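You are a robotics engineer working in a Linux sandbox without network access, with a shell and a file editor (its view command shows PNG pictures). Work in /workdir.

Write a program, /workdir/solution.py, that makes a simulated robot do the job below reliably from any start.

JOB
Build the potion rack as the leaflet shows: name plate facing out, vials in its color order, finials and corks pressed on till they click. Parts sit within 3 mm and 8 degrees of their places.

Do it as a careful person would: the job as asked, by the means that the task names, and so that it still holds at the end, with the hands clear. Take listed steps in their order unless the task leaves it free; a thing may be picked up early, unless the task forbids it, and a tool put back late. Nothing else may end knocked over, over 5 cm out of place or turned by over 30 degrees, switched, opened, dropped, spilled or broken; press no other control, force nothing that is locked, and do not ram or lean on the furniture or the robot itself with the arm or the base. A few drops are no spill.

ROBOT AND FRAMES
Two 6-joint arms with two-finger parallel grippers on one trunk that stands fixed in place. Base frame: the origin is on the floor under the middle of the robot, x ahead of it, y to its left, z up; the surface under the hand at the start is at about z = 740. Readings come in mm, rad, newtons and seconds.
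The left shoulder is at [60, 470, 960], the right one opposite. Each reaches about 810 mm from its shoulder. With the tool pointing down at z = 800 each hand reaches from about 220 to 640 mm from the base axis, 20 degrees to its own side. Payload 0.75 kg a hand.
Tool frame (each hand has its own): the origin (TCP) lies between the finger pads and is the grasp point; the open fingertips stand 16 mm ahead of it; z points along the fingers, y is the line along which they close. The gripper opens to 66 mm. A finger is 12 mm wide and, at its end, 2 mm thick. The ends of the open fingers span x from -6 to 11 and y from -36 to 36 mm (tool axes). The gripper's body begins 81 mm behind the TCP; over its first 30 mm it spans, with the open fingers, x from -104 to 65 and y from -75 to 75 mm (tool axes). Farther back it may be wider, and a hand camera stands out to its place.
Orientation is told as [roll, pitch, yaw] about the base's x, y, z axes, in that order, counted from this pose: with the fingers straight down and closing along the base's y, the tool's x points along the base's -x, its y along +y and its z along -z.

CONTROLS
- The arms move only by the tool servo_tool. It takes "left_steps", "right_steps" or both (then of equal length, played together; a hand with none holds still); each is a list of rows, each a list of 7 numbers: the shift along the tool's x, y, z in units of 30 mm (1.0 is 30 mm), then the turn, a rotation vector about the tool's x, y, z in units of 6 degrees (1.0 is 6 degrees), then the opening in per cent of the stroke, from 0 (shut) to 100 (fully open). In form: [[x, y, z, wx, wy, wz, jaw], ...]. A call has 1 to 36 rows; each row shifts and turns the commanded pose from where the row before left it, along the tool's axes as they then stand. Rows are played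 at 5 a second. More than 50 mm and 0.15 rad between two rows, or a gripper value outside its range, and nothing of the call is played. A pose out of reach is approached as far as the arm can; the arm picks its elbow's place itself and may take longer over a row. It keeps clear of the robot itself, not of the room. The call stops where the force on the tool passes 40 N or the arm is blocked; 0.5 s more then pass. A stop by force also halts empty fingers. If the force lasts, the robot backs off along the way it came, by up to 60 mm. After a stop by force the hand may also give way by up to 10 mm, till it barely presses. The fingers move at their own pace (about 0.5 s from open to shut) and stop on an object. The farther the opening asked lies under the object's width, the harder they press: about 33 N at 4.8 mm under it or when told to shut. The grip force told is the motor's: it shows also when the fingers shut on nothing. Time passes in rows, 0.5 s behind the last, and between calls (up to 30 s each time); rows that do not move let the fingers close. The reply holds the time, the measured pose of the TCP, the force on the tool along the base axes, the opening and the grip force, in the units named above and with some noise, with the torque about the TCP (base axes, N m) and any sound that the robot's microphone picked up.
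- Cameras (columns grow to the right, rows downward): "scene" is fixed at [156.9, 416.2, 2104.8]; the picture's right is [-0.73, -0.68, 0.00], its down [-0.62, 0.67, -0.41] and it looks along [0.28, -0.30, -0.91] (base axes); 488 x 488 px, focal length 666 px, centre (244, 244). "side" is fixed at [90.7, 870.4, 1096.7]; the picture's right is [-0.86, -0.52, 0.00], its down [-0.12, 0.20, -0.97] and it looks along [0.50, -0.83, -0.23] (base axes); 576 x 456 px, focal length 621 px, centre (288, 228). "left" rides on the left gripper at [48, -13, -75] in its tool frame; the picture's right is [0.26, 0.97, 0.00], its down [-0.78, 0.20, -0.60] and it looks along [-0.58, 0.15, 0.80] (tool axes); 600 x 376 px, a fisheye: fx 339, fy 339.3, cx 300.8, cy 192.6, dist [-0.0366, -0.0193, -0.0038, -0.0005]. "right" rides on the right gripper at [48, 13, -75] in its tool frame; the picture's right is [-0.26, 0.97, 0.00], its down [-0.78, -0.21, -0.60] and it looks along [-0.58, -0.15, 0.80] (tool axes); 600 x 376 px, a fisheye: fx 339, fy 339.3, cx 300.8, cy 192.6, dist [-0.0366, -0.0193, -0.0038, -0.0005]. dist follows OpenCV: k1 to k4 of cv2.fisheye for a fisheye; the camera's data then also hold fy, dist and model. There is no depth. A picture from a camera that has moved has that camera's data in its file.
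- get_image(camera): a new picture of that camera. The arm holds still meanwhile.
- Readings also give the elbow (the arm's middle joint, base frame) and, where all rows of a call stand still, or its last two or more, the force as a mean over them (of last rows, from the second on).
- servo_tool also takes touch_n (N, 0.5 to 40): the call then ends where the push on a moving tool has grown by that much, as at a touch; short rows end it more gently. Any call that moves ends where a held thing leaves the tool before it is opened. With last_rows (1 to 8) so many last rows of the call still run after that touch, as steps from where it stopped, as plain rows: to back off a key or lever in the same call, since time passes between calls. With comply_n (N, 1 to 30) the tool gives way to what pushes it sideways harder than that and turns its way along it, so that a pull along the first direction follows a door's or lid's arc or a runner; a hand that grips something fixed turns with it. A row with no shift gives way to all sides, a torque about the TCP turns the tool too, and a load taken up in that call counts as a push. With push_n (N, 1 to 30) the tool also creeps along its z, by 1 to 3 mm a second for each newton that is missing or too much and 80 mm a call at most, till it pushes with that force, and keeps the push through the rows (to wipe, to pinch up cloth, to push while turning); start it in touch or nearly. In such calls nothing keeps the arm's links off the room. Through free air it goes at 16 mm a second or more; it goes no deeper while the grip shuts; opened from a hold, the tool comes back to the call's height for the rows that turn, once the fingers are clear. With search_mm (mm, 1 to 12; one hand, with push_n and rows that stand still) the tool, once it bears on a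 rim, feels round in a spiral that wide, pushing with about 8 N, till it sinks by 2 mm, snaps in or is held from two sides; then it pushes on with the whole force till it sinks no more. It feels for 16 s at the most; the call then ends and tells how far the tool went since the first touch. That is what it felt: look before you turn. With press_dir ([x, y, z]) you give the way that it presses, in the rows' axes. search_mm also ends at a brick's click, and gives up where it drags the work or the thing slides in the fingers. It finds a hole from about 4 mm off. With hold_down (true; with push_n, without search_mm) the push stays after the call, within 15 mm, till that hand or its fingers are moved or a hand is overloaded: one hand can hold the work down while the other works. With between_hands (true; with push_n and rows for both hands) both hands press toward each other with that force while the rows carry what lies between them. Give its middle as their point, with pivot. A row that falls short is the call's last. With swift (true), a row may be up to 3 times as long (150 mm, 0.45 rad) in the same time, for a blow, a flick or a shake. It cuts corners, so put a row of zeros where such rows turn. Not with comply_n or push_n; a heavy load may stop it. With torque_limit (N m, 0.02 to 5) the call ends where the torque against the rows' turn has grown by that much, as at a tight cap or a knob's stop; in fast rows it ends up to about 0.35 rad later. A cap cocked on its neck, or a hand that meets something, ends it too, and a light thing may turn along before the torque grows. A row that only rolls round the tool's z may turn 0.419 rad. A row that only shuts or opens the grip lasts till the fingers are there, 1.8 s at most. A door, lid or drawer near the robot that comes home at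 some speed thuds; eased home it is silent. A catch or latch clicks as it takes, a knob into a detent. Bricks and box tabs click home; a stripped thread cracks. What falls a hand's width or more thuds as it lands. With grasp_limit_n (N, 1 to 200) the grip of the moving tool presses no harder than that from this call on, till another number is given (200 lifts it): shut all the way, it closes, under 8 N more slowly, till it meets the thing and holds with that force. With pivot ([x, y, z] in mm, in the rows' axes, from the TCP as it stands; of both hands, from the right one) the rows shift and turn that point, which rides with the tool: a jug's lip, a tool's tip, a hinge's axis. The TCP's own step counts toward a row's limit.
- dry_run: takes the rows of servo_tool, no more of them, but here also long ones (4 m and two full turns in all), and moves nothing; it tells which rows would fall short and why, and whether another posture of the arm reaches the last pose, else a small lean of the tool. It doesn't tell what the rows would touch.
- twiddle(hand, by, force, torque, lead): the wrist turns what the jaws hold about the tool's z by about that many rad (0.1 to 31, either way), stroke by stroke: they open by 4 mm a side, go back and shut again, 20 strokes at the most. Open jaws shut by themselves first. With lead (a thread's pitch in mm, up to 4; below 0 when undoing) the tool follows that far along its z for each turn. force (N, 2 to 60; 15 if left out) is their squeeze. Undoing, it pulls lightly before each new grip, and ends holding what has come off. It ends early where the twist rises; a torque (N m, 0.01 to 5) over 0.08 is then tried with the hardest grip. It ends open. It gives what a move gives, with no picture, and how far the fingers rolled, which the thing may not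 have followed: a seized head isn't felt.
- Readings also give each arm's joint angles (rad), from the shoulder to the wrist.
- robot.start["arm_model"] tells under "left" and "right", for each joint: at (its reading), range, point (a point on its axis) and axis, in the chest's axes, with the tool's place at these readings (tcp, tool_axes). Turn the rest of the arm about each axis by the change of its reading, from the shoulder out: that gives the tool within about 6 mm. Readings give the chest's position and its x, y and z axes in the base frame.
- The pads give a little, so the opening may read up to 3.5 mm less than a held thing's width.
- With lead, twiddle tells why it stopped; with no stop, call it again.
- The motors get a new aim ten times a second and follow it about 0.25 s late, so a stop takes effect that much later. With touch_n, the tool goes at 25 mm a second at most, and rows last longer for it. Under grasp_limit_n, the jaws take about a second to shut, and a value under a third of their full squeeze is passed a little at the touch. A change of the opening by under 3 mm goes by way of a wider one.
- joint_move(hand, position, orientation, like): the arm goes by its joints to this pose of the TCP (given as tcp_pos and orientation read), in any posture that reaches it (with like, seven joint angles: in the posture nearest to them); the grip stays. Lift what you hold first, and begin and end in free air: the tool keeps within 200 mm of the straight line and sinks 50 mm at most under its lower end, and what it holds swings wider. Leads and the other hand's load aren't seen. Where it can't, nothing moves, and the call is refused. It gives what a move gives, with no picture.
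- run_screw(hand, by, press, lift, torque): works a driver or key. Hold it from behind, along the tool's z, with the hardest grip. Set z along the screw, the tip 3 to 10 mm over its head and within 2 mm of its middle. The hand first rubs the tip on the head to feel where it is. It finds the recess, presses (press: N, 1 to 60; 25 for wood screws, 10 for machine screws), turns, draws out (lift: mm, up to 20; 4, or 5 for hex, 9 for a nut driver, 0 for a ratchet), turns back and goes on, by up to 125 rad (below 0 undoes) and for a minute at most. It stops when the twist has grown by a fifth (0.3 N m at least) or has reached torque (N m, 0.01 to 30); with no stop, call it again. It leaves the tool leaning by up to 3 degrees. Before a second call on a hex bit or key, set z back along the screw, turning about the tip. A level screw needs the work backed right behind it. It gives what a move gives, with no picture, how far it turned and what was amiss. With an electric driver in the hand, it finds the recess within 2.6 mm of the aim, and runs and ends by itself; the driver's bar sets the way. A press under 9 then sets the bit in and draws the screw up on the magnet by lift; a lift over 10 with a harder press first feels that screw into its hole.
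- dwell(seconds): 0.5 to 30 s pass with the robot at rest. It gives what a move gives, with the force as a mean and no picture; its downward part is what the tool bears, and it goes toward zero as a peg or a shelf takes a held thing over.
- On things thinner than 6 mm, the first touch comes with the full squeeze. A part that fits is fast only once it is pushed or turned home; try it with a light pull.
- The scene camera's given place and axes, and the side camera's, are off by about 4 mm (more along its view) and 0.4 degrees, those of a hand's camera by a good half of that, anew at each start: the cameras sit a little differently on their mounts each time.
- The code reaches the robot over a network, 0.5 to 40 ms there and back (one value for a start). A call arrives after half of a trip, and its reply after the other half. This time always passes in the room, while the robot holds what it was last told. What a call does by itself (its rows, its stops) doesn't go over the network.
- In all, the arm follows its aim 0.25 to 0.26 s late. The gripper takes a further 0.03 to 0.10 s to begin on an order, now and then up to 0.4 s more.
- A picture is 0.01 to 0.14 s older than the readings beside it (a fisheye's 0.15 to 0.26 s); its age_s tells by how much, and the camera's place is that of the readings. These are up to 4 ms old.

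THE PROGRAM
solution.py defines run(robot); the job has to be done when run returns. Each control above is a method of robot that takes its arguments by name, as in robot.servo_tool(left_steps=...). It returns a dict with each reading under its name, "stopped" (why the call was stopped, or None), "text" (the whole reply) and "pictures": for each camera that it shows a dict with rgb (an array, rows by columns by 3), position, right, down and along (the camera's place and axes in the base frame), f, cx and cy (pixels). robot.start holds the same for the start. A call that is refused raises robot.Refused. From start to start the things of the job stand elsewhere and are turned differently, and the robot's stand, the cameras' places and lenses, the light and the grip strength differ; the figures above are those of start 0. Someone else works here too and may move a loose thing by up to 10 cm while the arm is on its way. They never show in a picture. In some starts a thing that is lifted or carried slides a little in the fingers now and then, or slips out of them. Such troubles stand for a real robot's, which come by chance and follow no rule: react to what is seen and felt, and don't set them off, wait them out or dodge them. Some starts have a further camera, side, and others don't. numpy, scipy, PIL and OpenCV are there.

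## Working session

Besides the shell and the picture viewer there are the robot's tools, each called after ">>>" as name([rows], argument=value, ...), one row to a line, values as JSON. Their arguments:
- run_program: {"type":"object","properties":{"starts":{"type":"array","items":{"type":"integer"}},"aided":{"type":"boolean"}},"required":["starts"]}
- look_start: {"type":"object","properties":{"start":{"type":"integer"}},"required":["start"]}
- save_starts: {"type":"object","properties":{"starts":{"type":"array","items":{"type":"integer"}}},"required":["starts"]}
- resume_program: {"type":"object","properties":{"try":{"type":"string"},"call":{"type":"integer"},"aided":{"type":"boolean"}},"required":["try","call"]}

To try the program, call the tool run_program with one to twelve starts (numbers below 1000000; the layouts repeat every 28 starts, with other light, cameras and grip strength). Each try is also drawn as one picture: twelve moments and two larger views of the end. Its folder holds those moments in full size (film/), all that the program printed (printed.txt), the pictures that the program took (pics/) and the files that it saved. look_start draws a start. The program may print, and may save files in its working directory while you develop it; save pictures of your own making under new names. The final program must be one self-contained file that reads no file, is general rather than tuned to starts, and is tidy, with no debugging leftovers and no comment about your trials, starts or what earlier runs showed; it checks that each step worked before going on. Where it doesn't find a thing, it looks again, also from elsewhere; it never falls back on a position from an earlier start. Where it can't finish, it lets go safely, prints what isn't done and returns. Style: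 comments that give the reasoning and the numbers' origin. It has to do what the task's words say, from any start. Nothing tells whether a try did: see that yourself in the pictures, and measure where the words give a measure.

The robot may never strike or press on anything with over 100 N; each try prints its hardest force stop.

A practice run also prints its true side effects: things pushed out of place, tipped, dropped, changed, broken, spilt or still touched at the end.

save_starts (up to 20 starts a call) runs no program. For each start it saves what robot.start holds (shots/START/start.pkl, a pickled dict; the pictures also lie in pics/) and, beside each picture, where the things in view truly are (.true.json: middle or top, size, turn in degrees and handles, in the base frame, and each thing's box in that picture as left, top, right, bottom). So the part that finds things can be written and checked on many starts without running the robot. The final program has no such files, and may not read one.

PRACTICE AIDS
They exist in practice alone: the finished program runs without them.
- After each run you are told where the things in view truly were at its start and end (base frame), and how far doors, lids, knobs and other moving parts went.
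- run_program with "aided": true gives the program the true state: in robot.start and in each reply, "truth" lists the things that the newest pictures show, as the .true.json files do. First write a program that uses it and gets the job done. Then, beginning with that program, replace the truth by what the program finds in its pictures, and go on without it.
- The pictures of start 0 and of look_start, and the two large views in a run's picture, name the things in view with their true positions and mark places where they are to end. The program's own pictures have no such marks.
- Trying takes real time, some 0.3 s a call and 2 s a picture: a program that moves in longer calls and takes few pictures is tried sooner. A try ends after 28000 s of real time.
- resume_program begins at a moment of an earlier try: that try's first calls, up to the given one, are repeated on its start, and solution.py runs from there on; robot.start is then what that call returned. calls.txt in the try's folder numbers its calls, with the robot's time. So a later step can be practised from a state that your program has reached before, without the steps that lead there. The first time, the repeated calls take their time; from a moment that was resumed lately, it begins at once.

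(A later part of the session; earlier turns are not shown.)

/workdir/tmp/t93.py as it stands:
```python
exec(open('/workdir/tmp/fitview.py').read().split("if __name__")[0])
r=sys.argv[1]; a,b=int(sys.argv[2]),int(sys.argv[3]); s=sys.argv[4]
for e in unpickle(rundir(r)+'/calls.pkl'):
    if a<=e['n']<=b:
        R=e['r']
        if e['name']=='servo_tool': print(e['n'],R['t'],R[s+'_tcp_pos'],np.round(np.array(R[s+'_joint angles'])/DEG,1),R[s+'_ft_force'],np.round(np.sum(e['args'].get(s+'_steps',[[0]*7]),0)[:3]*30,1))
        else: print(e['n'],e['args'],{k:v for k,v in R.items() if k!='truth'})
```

```bash
cd /workdir && grep -B9 -A22 "SETBACK the right arm" runs/023_start139/log.txt | cut -c1-175 | awk '{$2=""; print}'; grep -B3 "doesn't get" runs/023_start139/log.txt runs/023_start120/log.txt -h | cut -c1-175 | awk '{$2=""; print}'
```

```text
438  at [-0.4 -0.2 -0.6 | -0.1 0.1 0.4]
439  gripped 24.90 | est-true [0.2 -0.2 -0.9] tilt 1
450  measure purple 2 fit#43 [447, 450] share 0.87 n 131 [-0.1 0.1 2.6 | -0.2 0.5 -0.0] in hand [3.2 -1.0 70.4]
450  is [-3.9 -2.2 72.5 | -1.0 1.7 -0.0] rack [-0.0 1.1 0.0 | 0.0 -0.0 -0.1] | est-true [0.2 -0.3 0.4] tilt 2
451  hover 0.8 [-0.6 0.7 -0.4 | 0.1 0.4 0.3]
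452  slid [-1.7 2.2 -3.3] [1.6 3.6 9.5]
453  dip [-1.0 2.2 -3.6] [1.3 1.1 13.6] True
454  down [8.3 19.3 38.4 | 3.3 -3.4 0.4] [-3.7 -1.0 31.7]
455  TEXT stops so far: 1, the hardest at 40 N | stopped in row 3 (right hand): the force on the tool passed its limit at 40 N (the readings are from after the stop); th
455  !! SETBACK the right arm stopped: stopped in row 3 (right hand): the force on the tool passed its limit at 40 N (the readings are from after the stop); the commande
456  TEXT stops so far: 1, the hardest at 40 N
457  TEXT stops so far: 1, the hardest at 40 N
458  TEXT stops so far: 1, the hardest at 40 N
458  recovered; lost []
458  == PLAN purple [2.1 -76.9 820.6] tilt 1 right cost 0.0 pick [3.1 -75.0 848.7] h42 t1 put [1.2 -82.2 838.0] h28 t0 SEAT 1.8s
459  TEXT stops so far: 1, the hardest at 40 N
460  TEXT stops so far: 1, the hardest at 40 N
461  TEXT stops so far: 1, the hardest at 40 N
462  confirm purple fit#44 [462] share 0.09 n 5 [-0.3 0.2 -0.0 | 0.0 -0.0 -0.0] | est-true [8.8 26.2 -24.4] tilt 33
462  !! SETBACK the purple is no longer where it was
463  TEXT stops so far: 1, the hardest at 40 N
464  TEXT stops so far: 1, the hardest at 40 N
465  TEXT stops so far: 1, the hardest at 40 N
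466  TEXT stops so far: 1, the hardest at 40 N
467  TEXT stops so far: 1, the hardest at 40 N
469  TEXT stops so far: 1, the hardest at 40 N
470  TEXT stops so far: 1, the hardest at 40 N
472  TEXT stops so far: 1, the hardest at 40 N
473  TEXT stops so far: 1, the hardest at 40 N
474  TEXT stops so far: 1, the hardest at 40 N
475  recovered; lost []
475  == PLAN purple [-3.7 -96.8 832.4] tilt 33 right cost 1.1 pick [-8.8 -112.2 855.8] h59 t19 put [-0.9 -84.6 838.5] h128 t15 SEAT 1.6s
634  confirm cork fit#60 [634] share 1.00 n 28 [0.2 -0.1 0.0 | -0.0 -0.0 0.0] | est-true [-0.0 -0.4 0.0] tilt 0
635  TEXT stops so far: 1, the hardest at 40 N
635  at [-3.8 -0.5 -8.8 | -0.1 0.9 0.0]
635  !! SETBACK the hand doesn't get to the cork
-- 
419  == PLAN green [129.2 194.9 795.0] tilt 0 left cost 1.8 pick [128.6 194.7 823.5] h19 t22 put [1.2 3.0 838.5] h-72 t22 SEAT 1.1s
422  confirm green fit#41 [422] share 0.78 n 73 [0.2 0.1 0.0 | -0.0 0.0 -0.0] | est-true [0.3 0.0 0.0] tilt 0
424  at [-2.8 0.4 -7.4 | -0.3 1.1 -0.1]
424  !! SETBACK the hand doesn't get to the green
```

```bash
cd /workdir && awk '$1>=440 && $1<=585' runs/023_start131/log.txt | grep -E 'PLAN|confirm|gripped|set |SETB| is ' | cut -c1-175 | awk '{$2=""; print}' | head -50; grep 'PLAN cork' runs/023_start131/log.txt | head -3 | cut -c1-150; OMP_NUM_THREADS=1 timeout 100 python3 tmp/t93.py 023_start139 634 637 left | cut -c1-220 | grep -v stopped; grep -B1 "634 .*confirm" runs/023_start139/log.txt | cut -c1-170; grep "PLAN" runs/023_start139/log.txt | awk '$1>620 && $1<640' | cut -c1-170; OMP_NUM_THREADS=1 timeout 100 python3 tmp/t93.py 023_start120 420 425 left | cut -c1-220 | grep -v stopped
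```

```text
446  == PLAN cork [-91.2 -215.5 763.0] tilt 0 right cost 0.7 pick [-89.2 -213.2 783.5] h-108 t0 put [-0.9 -90.9 876.5] h22 t0 SEAT 4.1s
450  confirm cork fit#46 [450] share 0.94 n 32 [0.7 0.8 0.0 | -0.0 0.0 -0.0] | est-true [0.5 0.3 0.0] tilt 0
452  gripped 19.60 | est-true [-0.0 0.0 -1.4] tilt 0
460  is [1.3 -1.0 24.5 | -2.4 0.7 -0.0] rack [0.2 -2.0 0.0 | 0.0 -0.0 -0.2] | est-true [0.2 -0.5 -1.5] tilt 0
473  == PLAN cork [184.0 -276.8 752.0] tilt 0 right cost 1.1 pick [180.6 -280.8 771.4] h49 t14 put [-0.3 -50.2 875.4] h86 t15 SEAT 2.9s
476  confirm cork fit#49 [476] share 0.00 n 0 [0.0 0.0 0.0 | 0.0 0.0 0.0] | est-true [0.0 -0.8 -0.0] tilt 0
480  gripped 19.50 | est-true [-0.4 -1.0 -1.1] tilt 1
488  is [0.2 1.3 21.3 | 1.6 0.0 0.0] rack [0.2 -1.9 0.0 | 0.0 -0.0 -0.2] | est-true [-0.8 1.1 1.3] tilt 0
501  == PLAN cork [-20.1 -191.5 763.0] tilt 0 right cost 1.8 pick [-24.2 -196.2 781.7] h49 t22 put [-1.6 -7.2 874.7] h70 t22 SEAT 1.7s
504  confirm cork fit#52 [504] share 1.00 n 29 [0.3 0.2 0.0 | -0.0 0.0 0.0] | est-true [0.2 -0.3 0.0] tilt 0
507  gripped 20.00 | est-true [-1.1 0.2 -0.6] tilt 0
515  is [1.3 0.8 22.7 | 0.7 -0.3 0.0] rack [0.5 -1.8 0.0 | 0.0 -0.0 -0.3] | est-true [0.7 -0.2 0.7] tilt 0
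527  == PLAN cork [-98.0 -344.2 749.1] tilt 63 right cost 3.0 pick [-97.8 -357.0 763.4] h90 t33 put [-1.6 34.6 873.8] h71 t30 SEAT 0.6s
531  confirm cork fit#55 [531] share 0.88 n 7 [0.3 -0.0 0.0 | 0.1 0.0 0.0] | est-true [0.4 -0.3 -0.9] tilt 64
533  gripped 19.60 | est-true [-0.8 -2.4 -4.3] tilt 71
542  is [-0.7 -4.0 19.7 | -5.0 1.5 -0.0] rack [0.5 -1.9 0.0 | 0.0 -0.0 -0.2] | est-true [0.1 1.1 0.7] tilt 9
555  == PLAN cork [194.7 34.1 749.2] tilt 64 left cost 3.8 pick [180.5 35.4 762.7] h-5 t42 put [6.1 86.7 874.7] h-152 t22 SEAT 0.2s
559  confirm cork fit#58 [559] share 0.61 n 11 [5.0 0.7 0.5 | 0.3 -1.8 0.9] | est-true [8.8 -0.2 -0.4] tilt 90
562  gripped 19.70 | est-true [7.5 -0.6 -2.9] tilt 90
569  is [4.3 3.7 20.3 | 7.1 -12.8 0.0] rack [0.4 -2.1 0.0 | 0.0 -0.0 -0.2] | est-true [3.3 1.1 -6.1] tilt 157
585  !! SETBACK the cork isn't home yet
 446   745 == PLAN cork [-91.2 -215.5 763.0] tilt 0 right cost 0.7 pick [-89.2 -213.2 783.5] h-108 t0 put [-0.9 -90.9 876.5] h22 t0 SEAT 4.1s
 473   797 == PLAN cork [184.0 -276.8 752.0] tilt 0 right cost 1.1 pick [180.6 -280.8 771.4] h49 t14 put [-0.3 -50.2 875.4] h86 t15 SEAT 2.9s
 501   841 == PLAN cork [-20.1 -191.5 763.0] tilt 0 right cost 1.8 pick [-24.2 -196.2 781.7] h49 t22 put [-1.6 -7.2 874.7] h70 t22 SEAT 1.7s
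635 1198.9 [338.8, 79.6, 958.0] [ 57.7   8.7   0.  104.5 -12.8  37.5  16.1] [-1.0, 0.4, 0.3] [0 0 0]
636 1200.0 [338.8, 79.6, 958.0] [ 57.7   8.7   0.  104.5 -12.8  37.5  16.1] [-1.0, 0.7, -0.9] [ 0.  0. -0.]
637 1202.0 [338.8, 79.6, 957.9] [ 57.7   8.7   0.  104.5 -12.8  37.5  16.1] [-0.8, 0.3, 1.4] [0 0 0]
 633  1196 TEXT stops so far: 1, the hardest at 40 N
 634  1196 confirm cork fit#60 [634] share 1.00 n 28 [0.2 -0.1 0.0 | -0.0 -0.0 0.0] | est-true [-0.0 -0.4 0.0] tilt 0
 630  1180 == PLAN cork [67.8 -127.2 763.0] tilt 0 right cost 2.7 pick [70.1 -133.9 780.8] h109 t29 put [-2.4 36.6 873.8] h71 t30 SEAT 1.2s
 637  1202 == PLAN cork [67.8 -127.2 763.0] tilt 0 right cost 2.7 pick [68.4 -129.0 783.8] h109 t29 put [-0.7 41.5 876.8] h74 t30 SEAT 1.2s
420 677.5 [589.9, 173.7, 884.1] [ 35.1  48.4   0.   50.4 -19.5  69.1  60. ] [-8.7, 5.0, -0.5] [-28.7 161.9  26.5]
423 681.4 [609.8, 181.1, 825.1] [ 33.3  55.1   0.   49.  -19.8  63.1  60.4] [1.9, -1.3, 1.3] [ 7.3  1.3 68.1]
424 682.3 [606.5, 180.4, 816.1] [ 33.3  55.7   0.   49.4 -19.   62.7  59.9] [-5.0, 3.3, 1.3] [ 5.1 -0.1  3.1]
425 684.7 [604.5, 180.7, 866.3] [ 33.3  52.6   0.   45.4 -17.7  70.   57.4] [1.8, -0.5, -4.0] [-28.7  -4.3 -67.2]
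```

```bash
cd /workdir && OMP_NUM_THREADS=1 timeout 100 python3 tmp/t93.py 023_start139 631 643 right | cut -c1-220 | grep -v stopped; grep -E "^ 569 " runs/023_start131/log.txt | cut -c1-170; cat runs/02[0-3]_start*/log.txt | grep -E 'measure (cork|finial|post) ' | awk '{k=$4; for(i=1;i<=NF;i++) if($i=="share") s=$(i+1); h[k" "int(s*10)]++} END{for(x in h) print x,h[x]}' | sort | tr '\n' ';'; OMP_NUM_THREADS=1 timeout 100 python3 tmp/fitview.py 023_start131 45 58 59 60 62 70
```

```text
631 1190.5 [523.7, -105.7, 917.0] [ 33.1  46.8   0.   45.8  15.2  79.3 -11.5] [-5.6, -3.3, -1.5] [ 79.6  15.5 -18.8]
632 1194.8 [555.6, -171.1, 928.7] [21.2 46.8  0.  47.2 30.1 83.4 88.7] [-6.1, -2.2, 0.2] [-31.8 -43.8 -35.6]
635 1198.9 [545.3, -146.5, 771.2] [23.9 59.1  0.  54.1 32.6 66.9 81.8] [-1.8, -1.6, 2.0] [-57.8  -6.6 155.9]
636 1200.0 [545.2, -146.5, 771.0] [23.9 59.1  0.  54.1 32.6 66.8 81.8] [-2.0, -1.3, 1.7] [0 0 0]
637 1202.0 [545.0, -146.6, 797.3] [24.  56.5  0.  54.1 31.9 69.2 83.5] [4.2, 1.1, -3.8] [ 24.2   6.8 -41.4]
638 1211.2 [552.9, -160.9, 823.9] [ 22.4  53.9   0.   53.7  31.1  71.8 -56.4] [-0.3, 0.2, -3.5] [ -3.5  -2.1 -31.8]
639 1213.5 [556.3, -165.2, 830.6] [ 21.9  53.1   0.   54.   31.   71.9 -97. ] [3.8, 0.7, -2.9] [ 1.  -1.3 -7.8]
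642 1217.2 [544.0, -142.8, 778.6] [ 24.4  58.2   0.   54.3  32.2  67.  -97.6] [-6.6, -3.4, 2.3] [ 9.3  9.5 73.6]
643 1218.2 [548.0, -140.9, 784.0] [ 24.4  58.3   0.   53.2  32.2  67.3 -97.3] [-8.2, -4.1, 2.2] [-3.8 -3.6 -4.9]
 569   962 measure cork 2 fit#59 [566, 569] share 0.58 n 37 [1.3 -0.2 0.6 | 6.9 -13.1 -0.1] in hand [-12.5 -1.1 25.0]
 569   962 is [4.3 3.7 20.3 | 7.1 -12.8 0.0] rack [0.4 -2.1 0.0 | 0.0 -0.0 -0.2] | est-true [3.3 1.1 -6.1] tilt 157
cork 10 4;cork 3 1;cork 4 2;cork 5 13;cork 6 43;cork 7 66;cork 8 76;cork 9 47;finial 4 3;finial 5 8;finial 6 33;finial 7 32;finial 8 9;finial 9 1;post 3 1;post 4 33;post 5 92;post 6 40;post 7 18;post 8 8;post 9 1;
```

View /workdir/tmp/a.png

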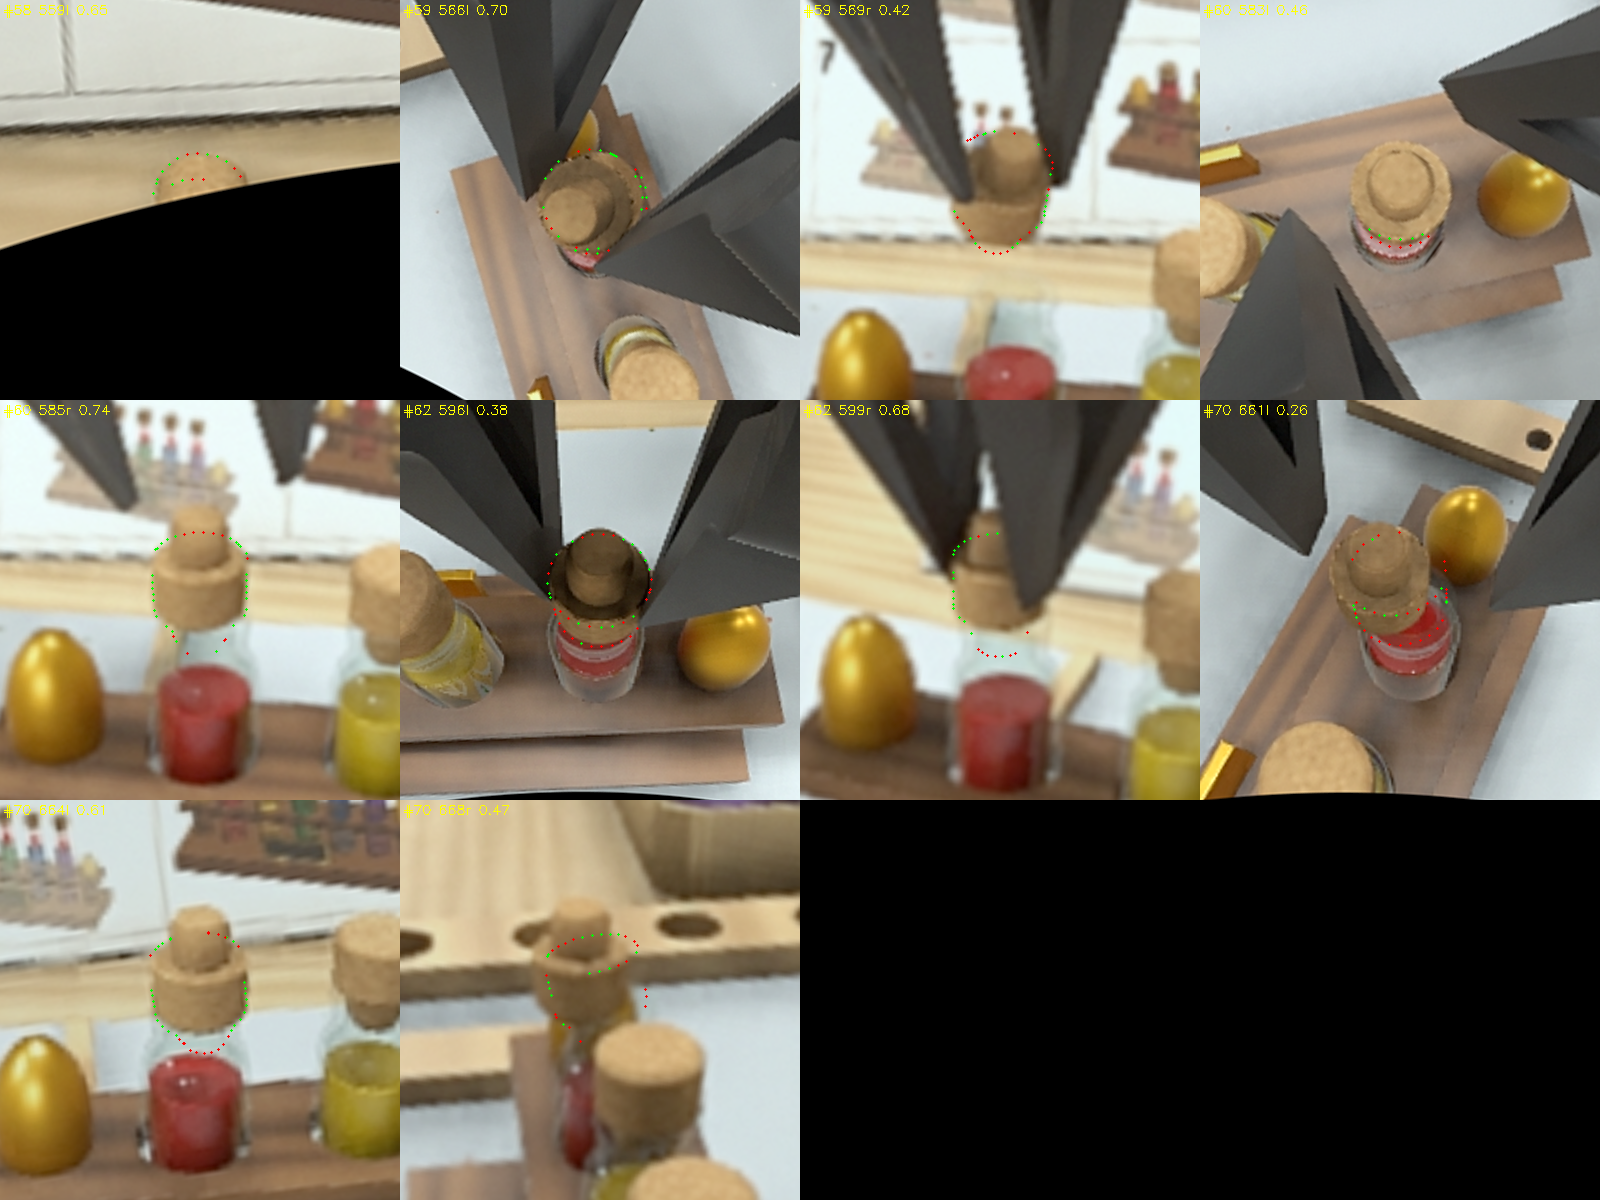

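```bash
cd /workdir && wc -l src/*.py && cat src/70_job.py
```

```text
   103 src/00_head.py
   216 src/10_shapes.py
   118 src/20_kit.py
   238 src/30_vision.py
   255 src/35_find.py
   340 src/40_arm.py
   270 src/50_cell.py
   205 src/60_plan.py
   418 src/70_job.py
  2163 total


# ---------------------------------------------------------------------------------------------
# The job
# ---------------------------------------------------------------------------------------------

# A hole that a part has to find, or a tenon that it has to get onto: the part is then `height` over
# its place. `tip` is the point of the part that goes in, `roll` a tilt that keeps its other end clear,
# and `lean` how it leans into the hole (degrees along x and y; with a chamfer it needs none).
Gate = collections.namedtuple('Gate', 'height lean tip roll', defaults=((0, 0), (0, 0, 0), 0))
# A part in its place on the rack. `within` is how near it is brought to a gate before it is let
# down (mm and degrees), `clicks` that it snaps on.
Seat = collections.namedtuple('Seat', 'part gates within clicks', defaults=((0.6, 0.6, 2, 1.5, 1.5, 20), False))
STEPS = {
    'name plate': [Seat(PLATE.at(pose((SLOT_X, 0, BASE_Z - 7.5))), [Gate(7.5, (9, 5))], (1.2, 1.2, 2, 2, 2, 0.7))],
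    'posts': [Seat(POST.at(pose((0, y, BASE_Z - 11))), [Gate(11)]) for y in POST_Y],
    'rail': [Seat(RAIL.at(pose((0, 0, 806))), [Gate(18, tip=(0, y, 0), roll=-2.2 * DEG) for y in POST_Y],
                  (0.6, 0.6, 1.5, 0.5, 2, 0.7))],
    'finials': [Seat(FINIAL.at(pose((0, y, 814))), [Gate(10)], clicks=True) for y in POST_Y],
    **{f'{name} vial': [Seat(vial.at(pose((0, y, BASE_Z - 3))), [Gate(48, (5, 5)), Gate(3)])]
       for (name, vial), y in zip(VIALS.items(), SEAT_Y)},
    'corks': [Seat(STOPPER.at(pose((0, y, 844))), [Gate(10)], clicks=True) for y in SEAT_Y]}
HOVER = 4.0         # over a gate: trimming the pose makes the hand jump by up to 2 mm


def nearest(part, T):
    """Of the poses that are as good as T for this part, the one nearest to its present pose."""
    return pose(T[:3, 3], turn_onto(part.axis, T[:3, 2]) @ part.T[:3, :3]) if part.kind in ROUND else T


def still_holds(arm):
    """The plate, the thinnest part, keeps the opening at 3.9 mm."""
    return arm.opening > 2


def confirm(cell, part, view):
    """The part's pose from close by. Whatever the view shows to be gone from its place is lost."""
    for other in [t for t in cell.loose if t.kind in ROUND and norm(t.centre - part.centre) < 160]:
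        if cell.missing(other, [view]):
            cell.lose(other)
            raise Setback(f'the {other.kind} is no longer where it was')
    # The survey is good to 0.7 mm, but what lies may have rolled since.
    covs = [spread((mm, mm, 0.2), (0, 0, (part.kind not in ROUND) * mm / 2 * DEG)) if abs(part.axis[2]) > 0.999
            else spread((mm, mm, 0.7), (1 + mm) * DEG) for mm in (0.7, 2.5)]
    fit = careful_fit([view], [(part, cov) for cov in covs], cell.things(part), part.centre, 1.8)
    note('confirm', part.kind, fit=fit)    #dev
    if fit.count and fit.share < (0.15 if part.kind in ROUND else 0.3):
        cell.lose(part)
        raise Setback(f'the {part.kind} is no longer where it was')
    return fit.moved[0]


def pick(cell, leg):
    arm, way = leg.arm, holds(leg.part.kind)
    # From 55 mm back along the fingers the camera sees the part best; by the trunk it has to do from above.
    back = leg.pick @ pose((0, 0, -55))
    cell.move(arm, back if cell.route(arm, back, FULL_OPENING) else shifted(leg.pick, 30 * UP), way.opening, descend=False)
    part = confirm(cell, leg.part, cell.look(arm))
    T = part.T @ inverse(leg.part.T) @ leg.pick
    cell.move(arm, T)
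    for mm in (1.5, 2.5):       # far out, the joints' jumps are too long for the finer aim
        arm.settle(T, PAD, (mm, mm, mm, 3, 3, 3), tries=3)
    note('at', difference(arm.tool(), T))    #dev
    if norm(apply(arm.tool(), PAD) - apply(T, PAD)) > 5:
        raise Setback(f"the hand doesn't get to the {part.kind}")
    G = inverse(arm.tool()) @ part.T
    arm.grip(0)
    # The fingers centre the part between them, and line it up with the pads.
    G = shifted(G, (0, -(G @ inverse(part.T) @ T)[1, 3], 0))
    G = motion(np.r_[0, 0, 0, rot_vector(turn_onto(G[:3, 2], G[:3, 2] * (1, 0, 1)))], PAD) @ G
    arm.load, arm.leg = part.at(G), leg
    cell.loose.remove(leg.part)
    note('gripped', arm.opening)    #dev
    if abs(arm.opening + 1.7 - way.width) > max(3, 0.16 * way.width):       # the pads give by 1.7 mm
        cell.lose(let_go(cell, arm))
        raise Setback(f'the {part.kind} was not caught')


def foot(part):
    """Points round the lower end of a part, where it is to go in."""
    shell = part.shapes[0].shell(8)
    shell = apply(part.T, shell[np.argsort(apply(part.T, shell)[:, 2])[:max(len(shell) // 3, 20)]])
    return shell[::len(shell) // 16]


def measure(cell, arm, need=0.4, half_hidden=False):
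    """Correct where the load is, by pictures from both hands, till that is good to `need` mm.

    It may slide and pivot between the pads at any time, but across them it stays as it was.
    Of a half hidden load the pictures tell little, so the last measure counts for more."""
    own = cell.look(arm)
    own.own = own.own[:1]
    tool, held = arm.tool(), arm.held
    axes, points, views = np.kron(np.eye(2), tool[:3, :3]), foot(held), []
    covs = [axes @ spread((slide, 0.5, slide), np.array([0.8, pivot, 0.8]) * DEG) @ axes.T
            for slide, pivot in ([(0.5, 4), (2.5, 4)] if half_hidden else [(2.5, 4), (6, 10)])]
    info = np.linalg.inv(covs[0][:3, :3])
    # From the hand that holds it, a vial is seen so steeply that its glass mirrors more than it shows.
    for view in [own] * (held.kind not in VIALS) + [None, None]:
        if view is None:
            doubt = np.linalg.inv(info)
            if np.diag(doubt).max() < need ** 2 or not cell.vantage(arm.other, points, doubt) and views:
                break
            view = cell.look(arm.other).moved(tool @ inverse(arm.tool()))       # as before the hand crept on
        if view.sure and view.inside(view.project(points)).mean() > 0.5:
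            views.append(view)
            info = info + sight_info(points.mean(0) - view.eye)
    scenery = [*cell.things(), hand(round(arm.opening)).at(tool)]
    guesses = [(held, cov) for cov in covs]
    if slack(held) and not half_hidden:
        guesses.append((held.at(shifted(held.T, -slack(held) * held.axis)), covs[1]))
    fit = views and careful_fit(views, guesses, scenery, apply(tool, PAD), 1.1)
    note('measure', held.kind, len(views), fit=fit)    #dev
    if not fit or fit.share < 0.3:
        raise Setback(f"the {held.kind} can't be seen in the hand")
    arm.load = arm.load.at(inverse(tool) @ fit.moved[0].T)


def tool_for(arm, T, over=0.0):
    """The tool's pose that has the load so far over the pose T."""
    return shifted(nearest(arm.held, T), over * UP) @ inverse(arm.load.T)


def lowest(part):
    return apply(part.T, part.shapes[0].shell(8))[:, 2].min()


def over(part, gate, place):
    """Where the part's tip is from the gate's mouth; of a part that leans in, the lowest edge counts."""
    tip = apply(part.T, gate.tip)
    if any(gate.lean):
        tip[2] = lowest(part)
    return tip - apply(place, gate.tip) - gate.height * UP


def through(at, depth=1.5):
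    """Whether a tip at this offset from a gate is in it. The rail sways on its posts, by up to 8 mm."""
    return at[2] < -depth and norm(at[:2]) < min(4 - at[2], 12)


def enter(arm, gate, place, within, sense):
    """Get the load through a gate; tells whether it went in.

    The holes leave about half a millimetre, less than the arm can aim. So a part without a chamfer
    leans, touches down short of the hole and slides on: its leading edge dips in and is caught by
    the far side.
    """
    tip = apply(arm.load.T, gate.tip)
    sweep, slant = arm.slopes(tip)[:3, :2].T
    slant, sense = slant / slant[2], sense * np.sign(sweep[0])
    way, short = sense * unit(sweep), 2.5 * any(gate.lean)
    turn = np.cross(UP, way * (*gate.lean, 0)) * DEG + (gate.roll, 0, 0)
    start = motion(np.r_[-short * way, turn], apply(place, gate.tip)) @ place
    T = shifted(start, HOVER * slant - over(arm.load.at(start), gate, place)[2] * UP) @ inverse(arm.load.T)
    lifted = shifted(arm.tool(), max(1 - over(arm.held, gate, place)[2], 0) * UP)
    arm.follow(arm.line(lifted) + arm.line(T, lifted), speed=8)
    left = arm.settle(T, tip, np.multiply(within, 1.5 if short else 1), slant, tries=8)
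    note('hover', '%.1f' % left, difference(arm.tool() @ pose(tip), T @ pose(tip)))    #dev

    def sunk():
        return through(over(arm.held, gate, place), 2)

    # The arm presses with 0.8 N for each mm down, and 0.3 N for each mm aside.
    down = over(arm.held, gate, place)[2] + 3
    if short:
        for aside in (10, 17, 24):
            arm.feel(tip, [(0, down, 4)] * (aside == 10) + [(sense * aside, down, 4), (sense * aside, down, 1)])
            note('slid', over(arm.held, gate, place), arm.reply[arm.side + '_ft_force'])    #dev
            down = 3
            if over(arm.held, gate, place) @ way > -0.3 or sunk():
                break
        aside = 3 * sense * (over(arm.held, gate, place) @ way < 2)
        arm.feel(tip, [(aside, 3, 1), (0.7 * aside, 6, 3)])
    else:
        arm.feel(tip, [(0, down + 1.5, 4), (0, down + 1.5, 1)])
        if not sunk():      # on the chamfer, held by friction
            note('stuck', over(arm.held, gate, place), arm.reply[arm.side + '_ft_force'])    #dev
            arm.feel(tip, [(8, 4, 2), (-8, 4, 3), (0, 5, 2)])
    note('dip', over(arm.held, gate, place), arm.reply[arm.side + '_ft_force'], sunk())    #dev
    return sunk()


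def push_home(arm, seat, place):
    """Upright, down to the seat, and on till it clicks if it is to.
    A part that leans keeps its low edge against the wall meanwhile, so that its high edge clears."""
    held, tip = arm.held, arm.load.T[:3, 3]
    aside = np.clip(held.axis / (2 * DEG), -1, 1) * (1.5, 1.5, 0) * any(seat.gates[0].lean)
    T = tool_for(arm, shifted(place, aside / 2 * (len(seat.gates) == 1)))       # a second gate is met in the middle
    above = np.r_[place[:2, 3], max(held.T[2, 3], place[2, 3] + 1)] + aside
    poses = [shifted(arm.tool(), above - held.T[:3, 3]), tool_for(arm, pose(above - UP, place[:3, :3])), T]
    arm.follow([q for a, b in itertools.pairwise([arm.tool(), *poses]) for q in arm.line(b, a)], speed=5)
    note('down', difference(arm.tool() @ pose(tip), T @ pose(tip)), arm.reply[arm.side + '_ft_force'])    #dev
    for force in (3, 7, 12, 18) if seat.clicks else (3,):
        if not arm.snapped and arm.held.T[2, 3] > place[2, 3] - 5:
            arm.press(T, tip, force)
            note('press', force, difference(arm.tool() @ pose(tip), T @ pose(tip)), arm.reply[arm.side + '_ft_force'])    #dev


def sits(part, place, mm, degrees):
    miss = difference(part.T, nearest(part, place))
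    return norm(miss[:3]) < mm and norm(miss[3:]) < degrees * DEG


def entered(cell, part, seat):
    """Whether the part has gone into its seat, if not all the way."""
    place, first = cell.rack.placed(seat.part).T, seat.gates[0].height
    offsets = [over(part, gate, place) for gate in seat.gates if gate.height == first]
    return sits(part, place, first + 5, 15) and all(map(through, offsets))


def insert(cell, arm, seat):
    """From over the seat: measure, go through the next gate and push home, till the load sits.
    A part that clicks is pressed only once in one hold: if that fails, the hold is at fault."""
    def vial_within(height):
        return seat.part.kind in VIALS and arm.held.T[2, 3] < seat.part.T[2, 3] + height

    for attempt in range(4 + 4 * len(seat.gates)):
        measure(cell, arm, half_hidden=attempt > 0 and vial_within(6))
        place = nearest(arm.held, cell.rack.placed(seat.part).T)
        ahead = [gate for gate in seat.gates if not through(over(arm.held, gate, place))]
        note('is', difference(arm.held.T, place), 'rack', difference(cell.rack.T, np.eye(4)))    #dev
        if not ahead and not seat.clicks and arm.held.T[2, 3] < place[2, 3] + 1.3:
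            return
        if attempt > 3 and vial_within(6):      # let go, it drops in or can be taken anew
            return
        T = tool_for(arm, place)
        if reserve(arm.joints(T)) < -0.1 or room(T[None], arm.opening, cell.things(), 5) < -1.5:
            raise Setback(f'the {seat.part.kind} has slipped too far in the fingers')
        # Slides go the way that pushes the rack back to where it was, and every other one the other way.
        sense = (-1) ** attempt * (1 if cell.rack.T[0, 3] < 0 else -1)
        cell.rack.pushed()
        if not ahead or enter(arm, ahead[0], place, seat.within, sense) and ahead[0].tip == ahead[-1].tip:
            push_home(arm, seat, place)
            arm.relax()
            if seat.clicks or vial_within(1.7):     # on the rim of its dimple, a vial stops 3 mm higher
                return
    raise Setback(f"the {seat.part.kind} doesn't go in")


def let_go(cell, arm):
    part, arm.load = arm.held, None
    cell.loose.append(part)
    arm.grip(holds(part.kind).opening)
    return part


def set_down(cell, arm, T, tool):
    """Leave the load at the pose T, with the tool at about that pose."""
    cell.move(arm, tool, descend=False)
    cell.move(arm, tool_for(arm, T, 2 * HOVER + slack(arm.load)))
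    with contextlib.suppress(Setback):      # the hold is known to 2 or 3 mm without it
        measure(cell, arm, need=2.0)
    note('is', difference(arm.held.T, nearest(arm.held, T)))    #dev
    tool = tool_for(arm, T)
    arm.follow(arm.line(shifted(tool, HOVER * UP)), speed=6)
    arm.follow(arm.line(shifted(tool, -1.5 * UP)), speed=4)
    arm.relax()
    note('set', difference(arm.tool(), tool), arm.reply[arm.side + '_ft_force'])    #dev
    # However high the hand has stopped, the part ends on the ground.
    arm.load = arm.load.at(inverse(arm.tool()) @ shifted(arm.held.T, (T[2, 3] - arm.held.T[2, 3]) * UP))
    let_go(cell, arm)
    cell.rise(arm)


def inspect(cell, seat):
    """The seat's part as the hands see it after letting go; if they don't, they look from elsewhere."""
    for again in (0, 1):
        views = cell.look_round(cell.rack.placed(seat.part).centre) if again else [cell.look(a) for a in cell.arms]
        part = cell.rack.placed(seat.part)
        others = [t for t in cell.things() if t.kind != part.kind or norm(t.centre - part.centre) > 15]
        hands = [t for arm in cell.arms for t in arm.things] * (not again)
        if part.kind in VIALS and views:        # in a vial on its head the potion stands 20 mm higher
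            hunt, inverted = Hunt(part, views, others + hands), part.at(part.T @ pose(2 * part.middle, rot_y(np.pi)))
            note('  ends', *hunt.agreement(part), *hunt.agreement(inverted))    #dev
            part = inverted if hunt.agreement(inverted)[0] > hunt.agreement(part)[0] + 0.1 else part
        cov = spread((0.7, 0.7, 2), 0.7 / part.radius) * (1 + 8 * again)
        fit = Fit(views, [part], others + hands, part.centre, cov) if views else None
        note('left', part.kind, 'rack', difference(cell.rack.T, np.eye(4)), fit=fit)    #dev
        if fit and fit.share > 0.3 + 0.2 * again:
            return fit.moved[0]
    return None


def carry(cell, leg):
    """One leg: take a part, and put it in its seat or down on the way there."""
    arm, seat, place = leg.arm, leg.site.seat, leg.site.part.T
    pick(cell, leg)
    if not seat:
        set_down(cell, arm, place, leg.put)
        return
    if not entered(cell, arm.held, seat):
        cell.move(arm, shifted(leg.put, seat.gates[0].height * UP), descend=False)
        cell.move(arm, tool_for(arm, place, seat.gates[0].height + 3 * HOVER + slack(arm.load)))
        arm.sounds.append('nothing yet')
    insert(cell, arm, seat)
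    part = let_go(cell, arm)
    cell.rise(arm)
    cell.rack.pushed()
    seen = inspect(cell, seat)
    if not seen:
        cell.lose(part)
        raise Setback(f"the {part.kind} isn't seen in its place")
    cell.loose.remove(part)
    # Pictures of a part in the rack are good to 1 mm and 3 degrees, and show it up to 1 mm low.
    home = arm.snapped if seat.clicks else seen.T[2, 3] < place[2, 3] + 1.2
    if not home or not sits(seen, cell.rack.placed(seat.part).T, 3.5, 7):
        cell.loose.append(seen)
        raise Setback(f"the {part.kind} isn't home yet")
    cell.rack.built.append(seat.part)


def put_aside(cell, leg):
    """Set the load down on a free spot that suits its hold, or else where it was taken."""
    sites = [site for lying in (False, True) if leg.part.kind in ROUND
             for site in stopovers(cell, leg.part, cell.things(), lying) if np.isfinite(site.costs[leg.hold])]
    sites.sort(key=lambda site: site.costs[leg.hold])
    for T, tool in [(site.part.T, site.tools[leg.hold]) for site in sites[:2]] + [(leg.part.T, leg.pick)]:
        if leg.arm.load and still_holds(leg.arm):
            with contextlib.suppress(Setback):
                set_down(cell, leg.arm, T, tool)


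def free_hands(cell):
    """Get both hands empty and up. What has entered its seat is left there: it may be wedged, and
    would then take the whole rack along."""
    for arm in cell.arms:
        if arm.load and not (arm.leg.site.seat and entered(cell, arm.held, arm.leg.site.seat)):
            put_aside(cell, arm.leg)
        if arm.load:
            slipped = not still_holds(arm)
            part = let_go(cell, arm)
            if slipped:
                cell.lose(part)
        cell.rise(arm)


def recover(cell):
    free_hands(cell)
    for part in list(cell.lost):
        if part in cell.lost and part not in ROUND_PARTS:       # these have never been seen
            cell.search(part.centre)


def next_leg(cell, seats):
    kind = seats[0].part.kind
    if not any(part.kind == kind for part in cell.loose):
        cell.survey()
    parts = [part for part in cell.loose if part.kind == kind]
    if not parts:
        raise Setback(f"the {kind} can't be found")
    for part, seat in itertools.product(parts, seats):
        if entered(cell, part, seat):       # it only needs pressing home
            parts, seats = [part], [seat]
    coming = [seat.part for left in undone(cell).values() for seat in left]
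    leg = rescue(cell, coming) or plan(cell, parts, seats)
    if not leg:
        for part in parts:      # it may not lie as it seemed to
            cell.lose(part)
        raise Setback(f'no way to bring the {kind} to its place')
    return leg


def undone(cell):
    """The steps that have empty seats, with these, in the leaflet's order."""
    steps = ((name, [seat for seat in seats if seat.part not in cell.rack.built]) for name, seats in STEPS.items())
    return {name: seats for name, seats in steps if seats}


def review(cell):
    """Look at the finished rack from three sides. A part that is clearly gone from it is lost."""
    rack = cell.rack
    views = cell.look_round(apply(rack.T, (0, 0, 830)))
    for part in list(rack.built):
        rack.built.remove(part)
        if part.kind in ROUND: note('review', part.kind, *Hunt(part, views, cell.things()).agreement(rack.placed(part)))    #dev
        if part.kind in ROUND and views and cell.missing(rack.placed(part), views):
            cell.lost.append(rack.placed(part))
        else:
            rack.built.append(part)
    if undone(cell):
        raise Setback('a part has come off the rack')


def build(cell):
    """One leg after another. The job is given up after seven setbacks with the same part."""
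    setbacks, troubled = collections.Counter(), False
    for _ in range(100):        # a smooth job takes 16 to 24 legs
        name, seats = next(iter(undone(cell).items()), ('last look', []))
        leg = None
        try:
            if troubled:
                recover(cell)
            if not seats:
                return review(cell)
            troubled, leg = False, next_leg(cell, seats)
            carry(cell, leg)
        except Setback as setback:
            print(f'{name}: {setback}')
            trouble(setback)    #dev
            troubled = True
            cell.shunned += [leg.pick, leg.put] if leg else []
            setbacks[name, len(seats)] += 1
            if setbacks[name, len(seats)] >= 7:
                return


def run(robot):
    cell = Cell(robot)
    try:
        cell.locate()
        cell.survey()
        build(cell)
        free_hands(cell)
        for arm in cell.arms:
            cell.park(arm)
    except Setback as setback:
        print(setback)
    print('Not done: ' + ', '.join(undone(cell)) if undone(cell) else 'The rack is built.')
```

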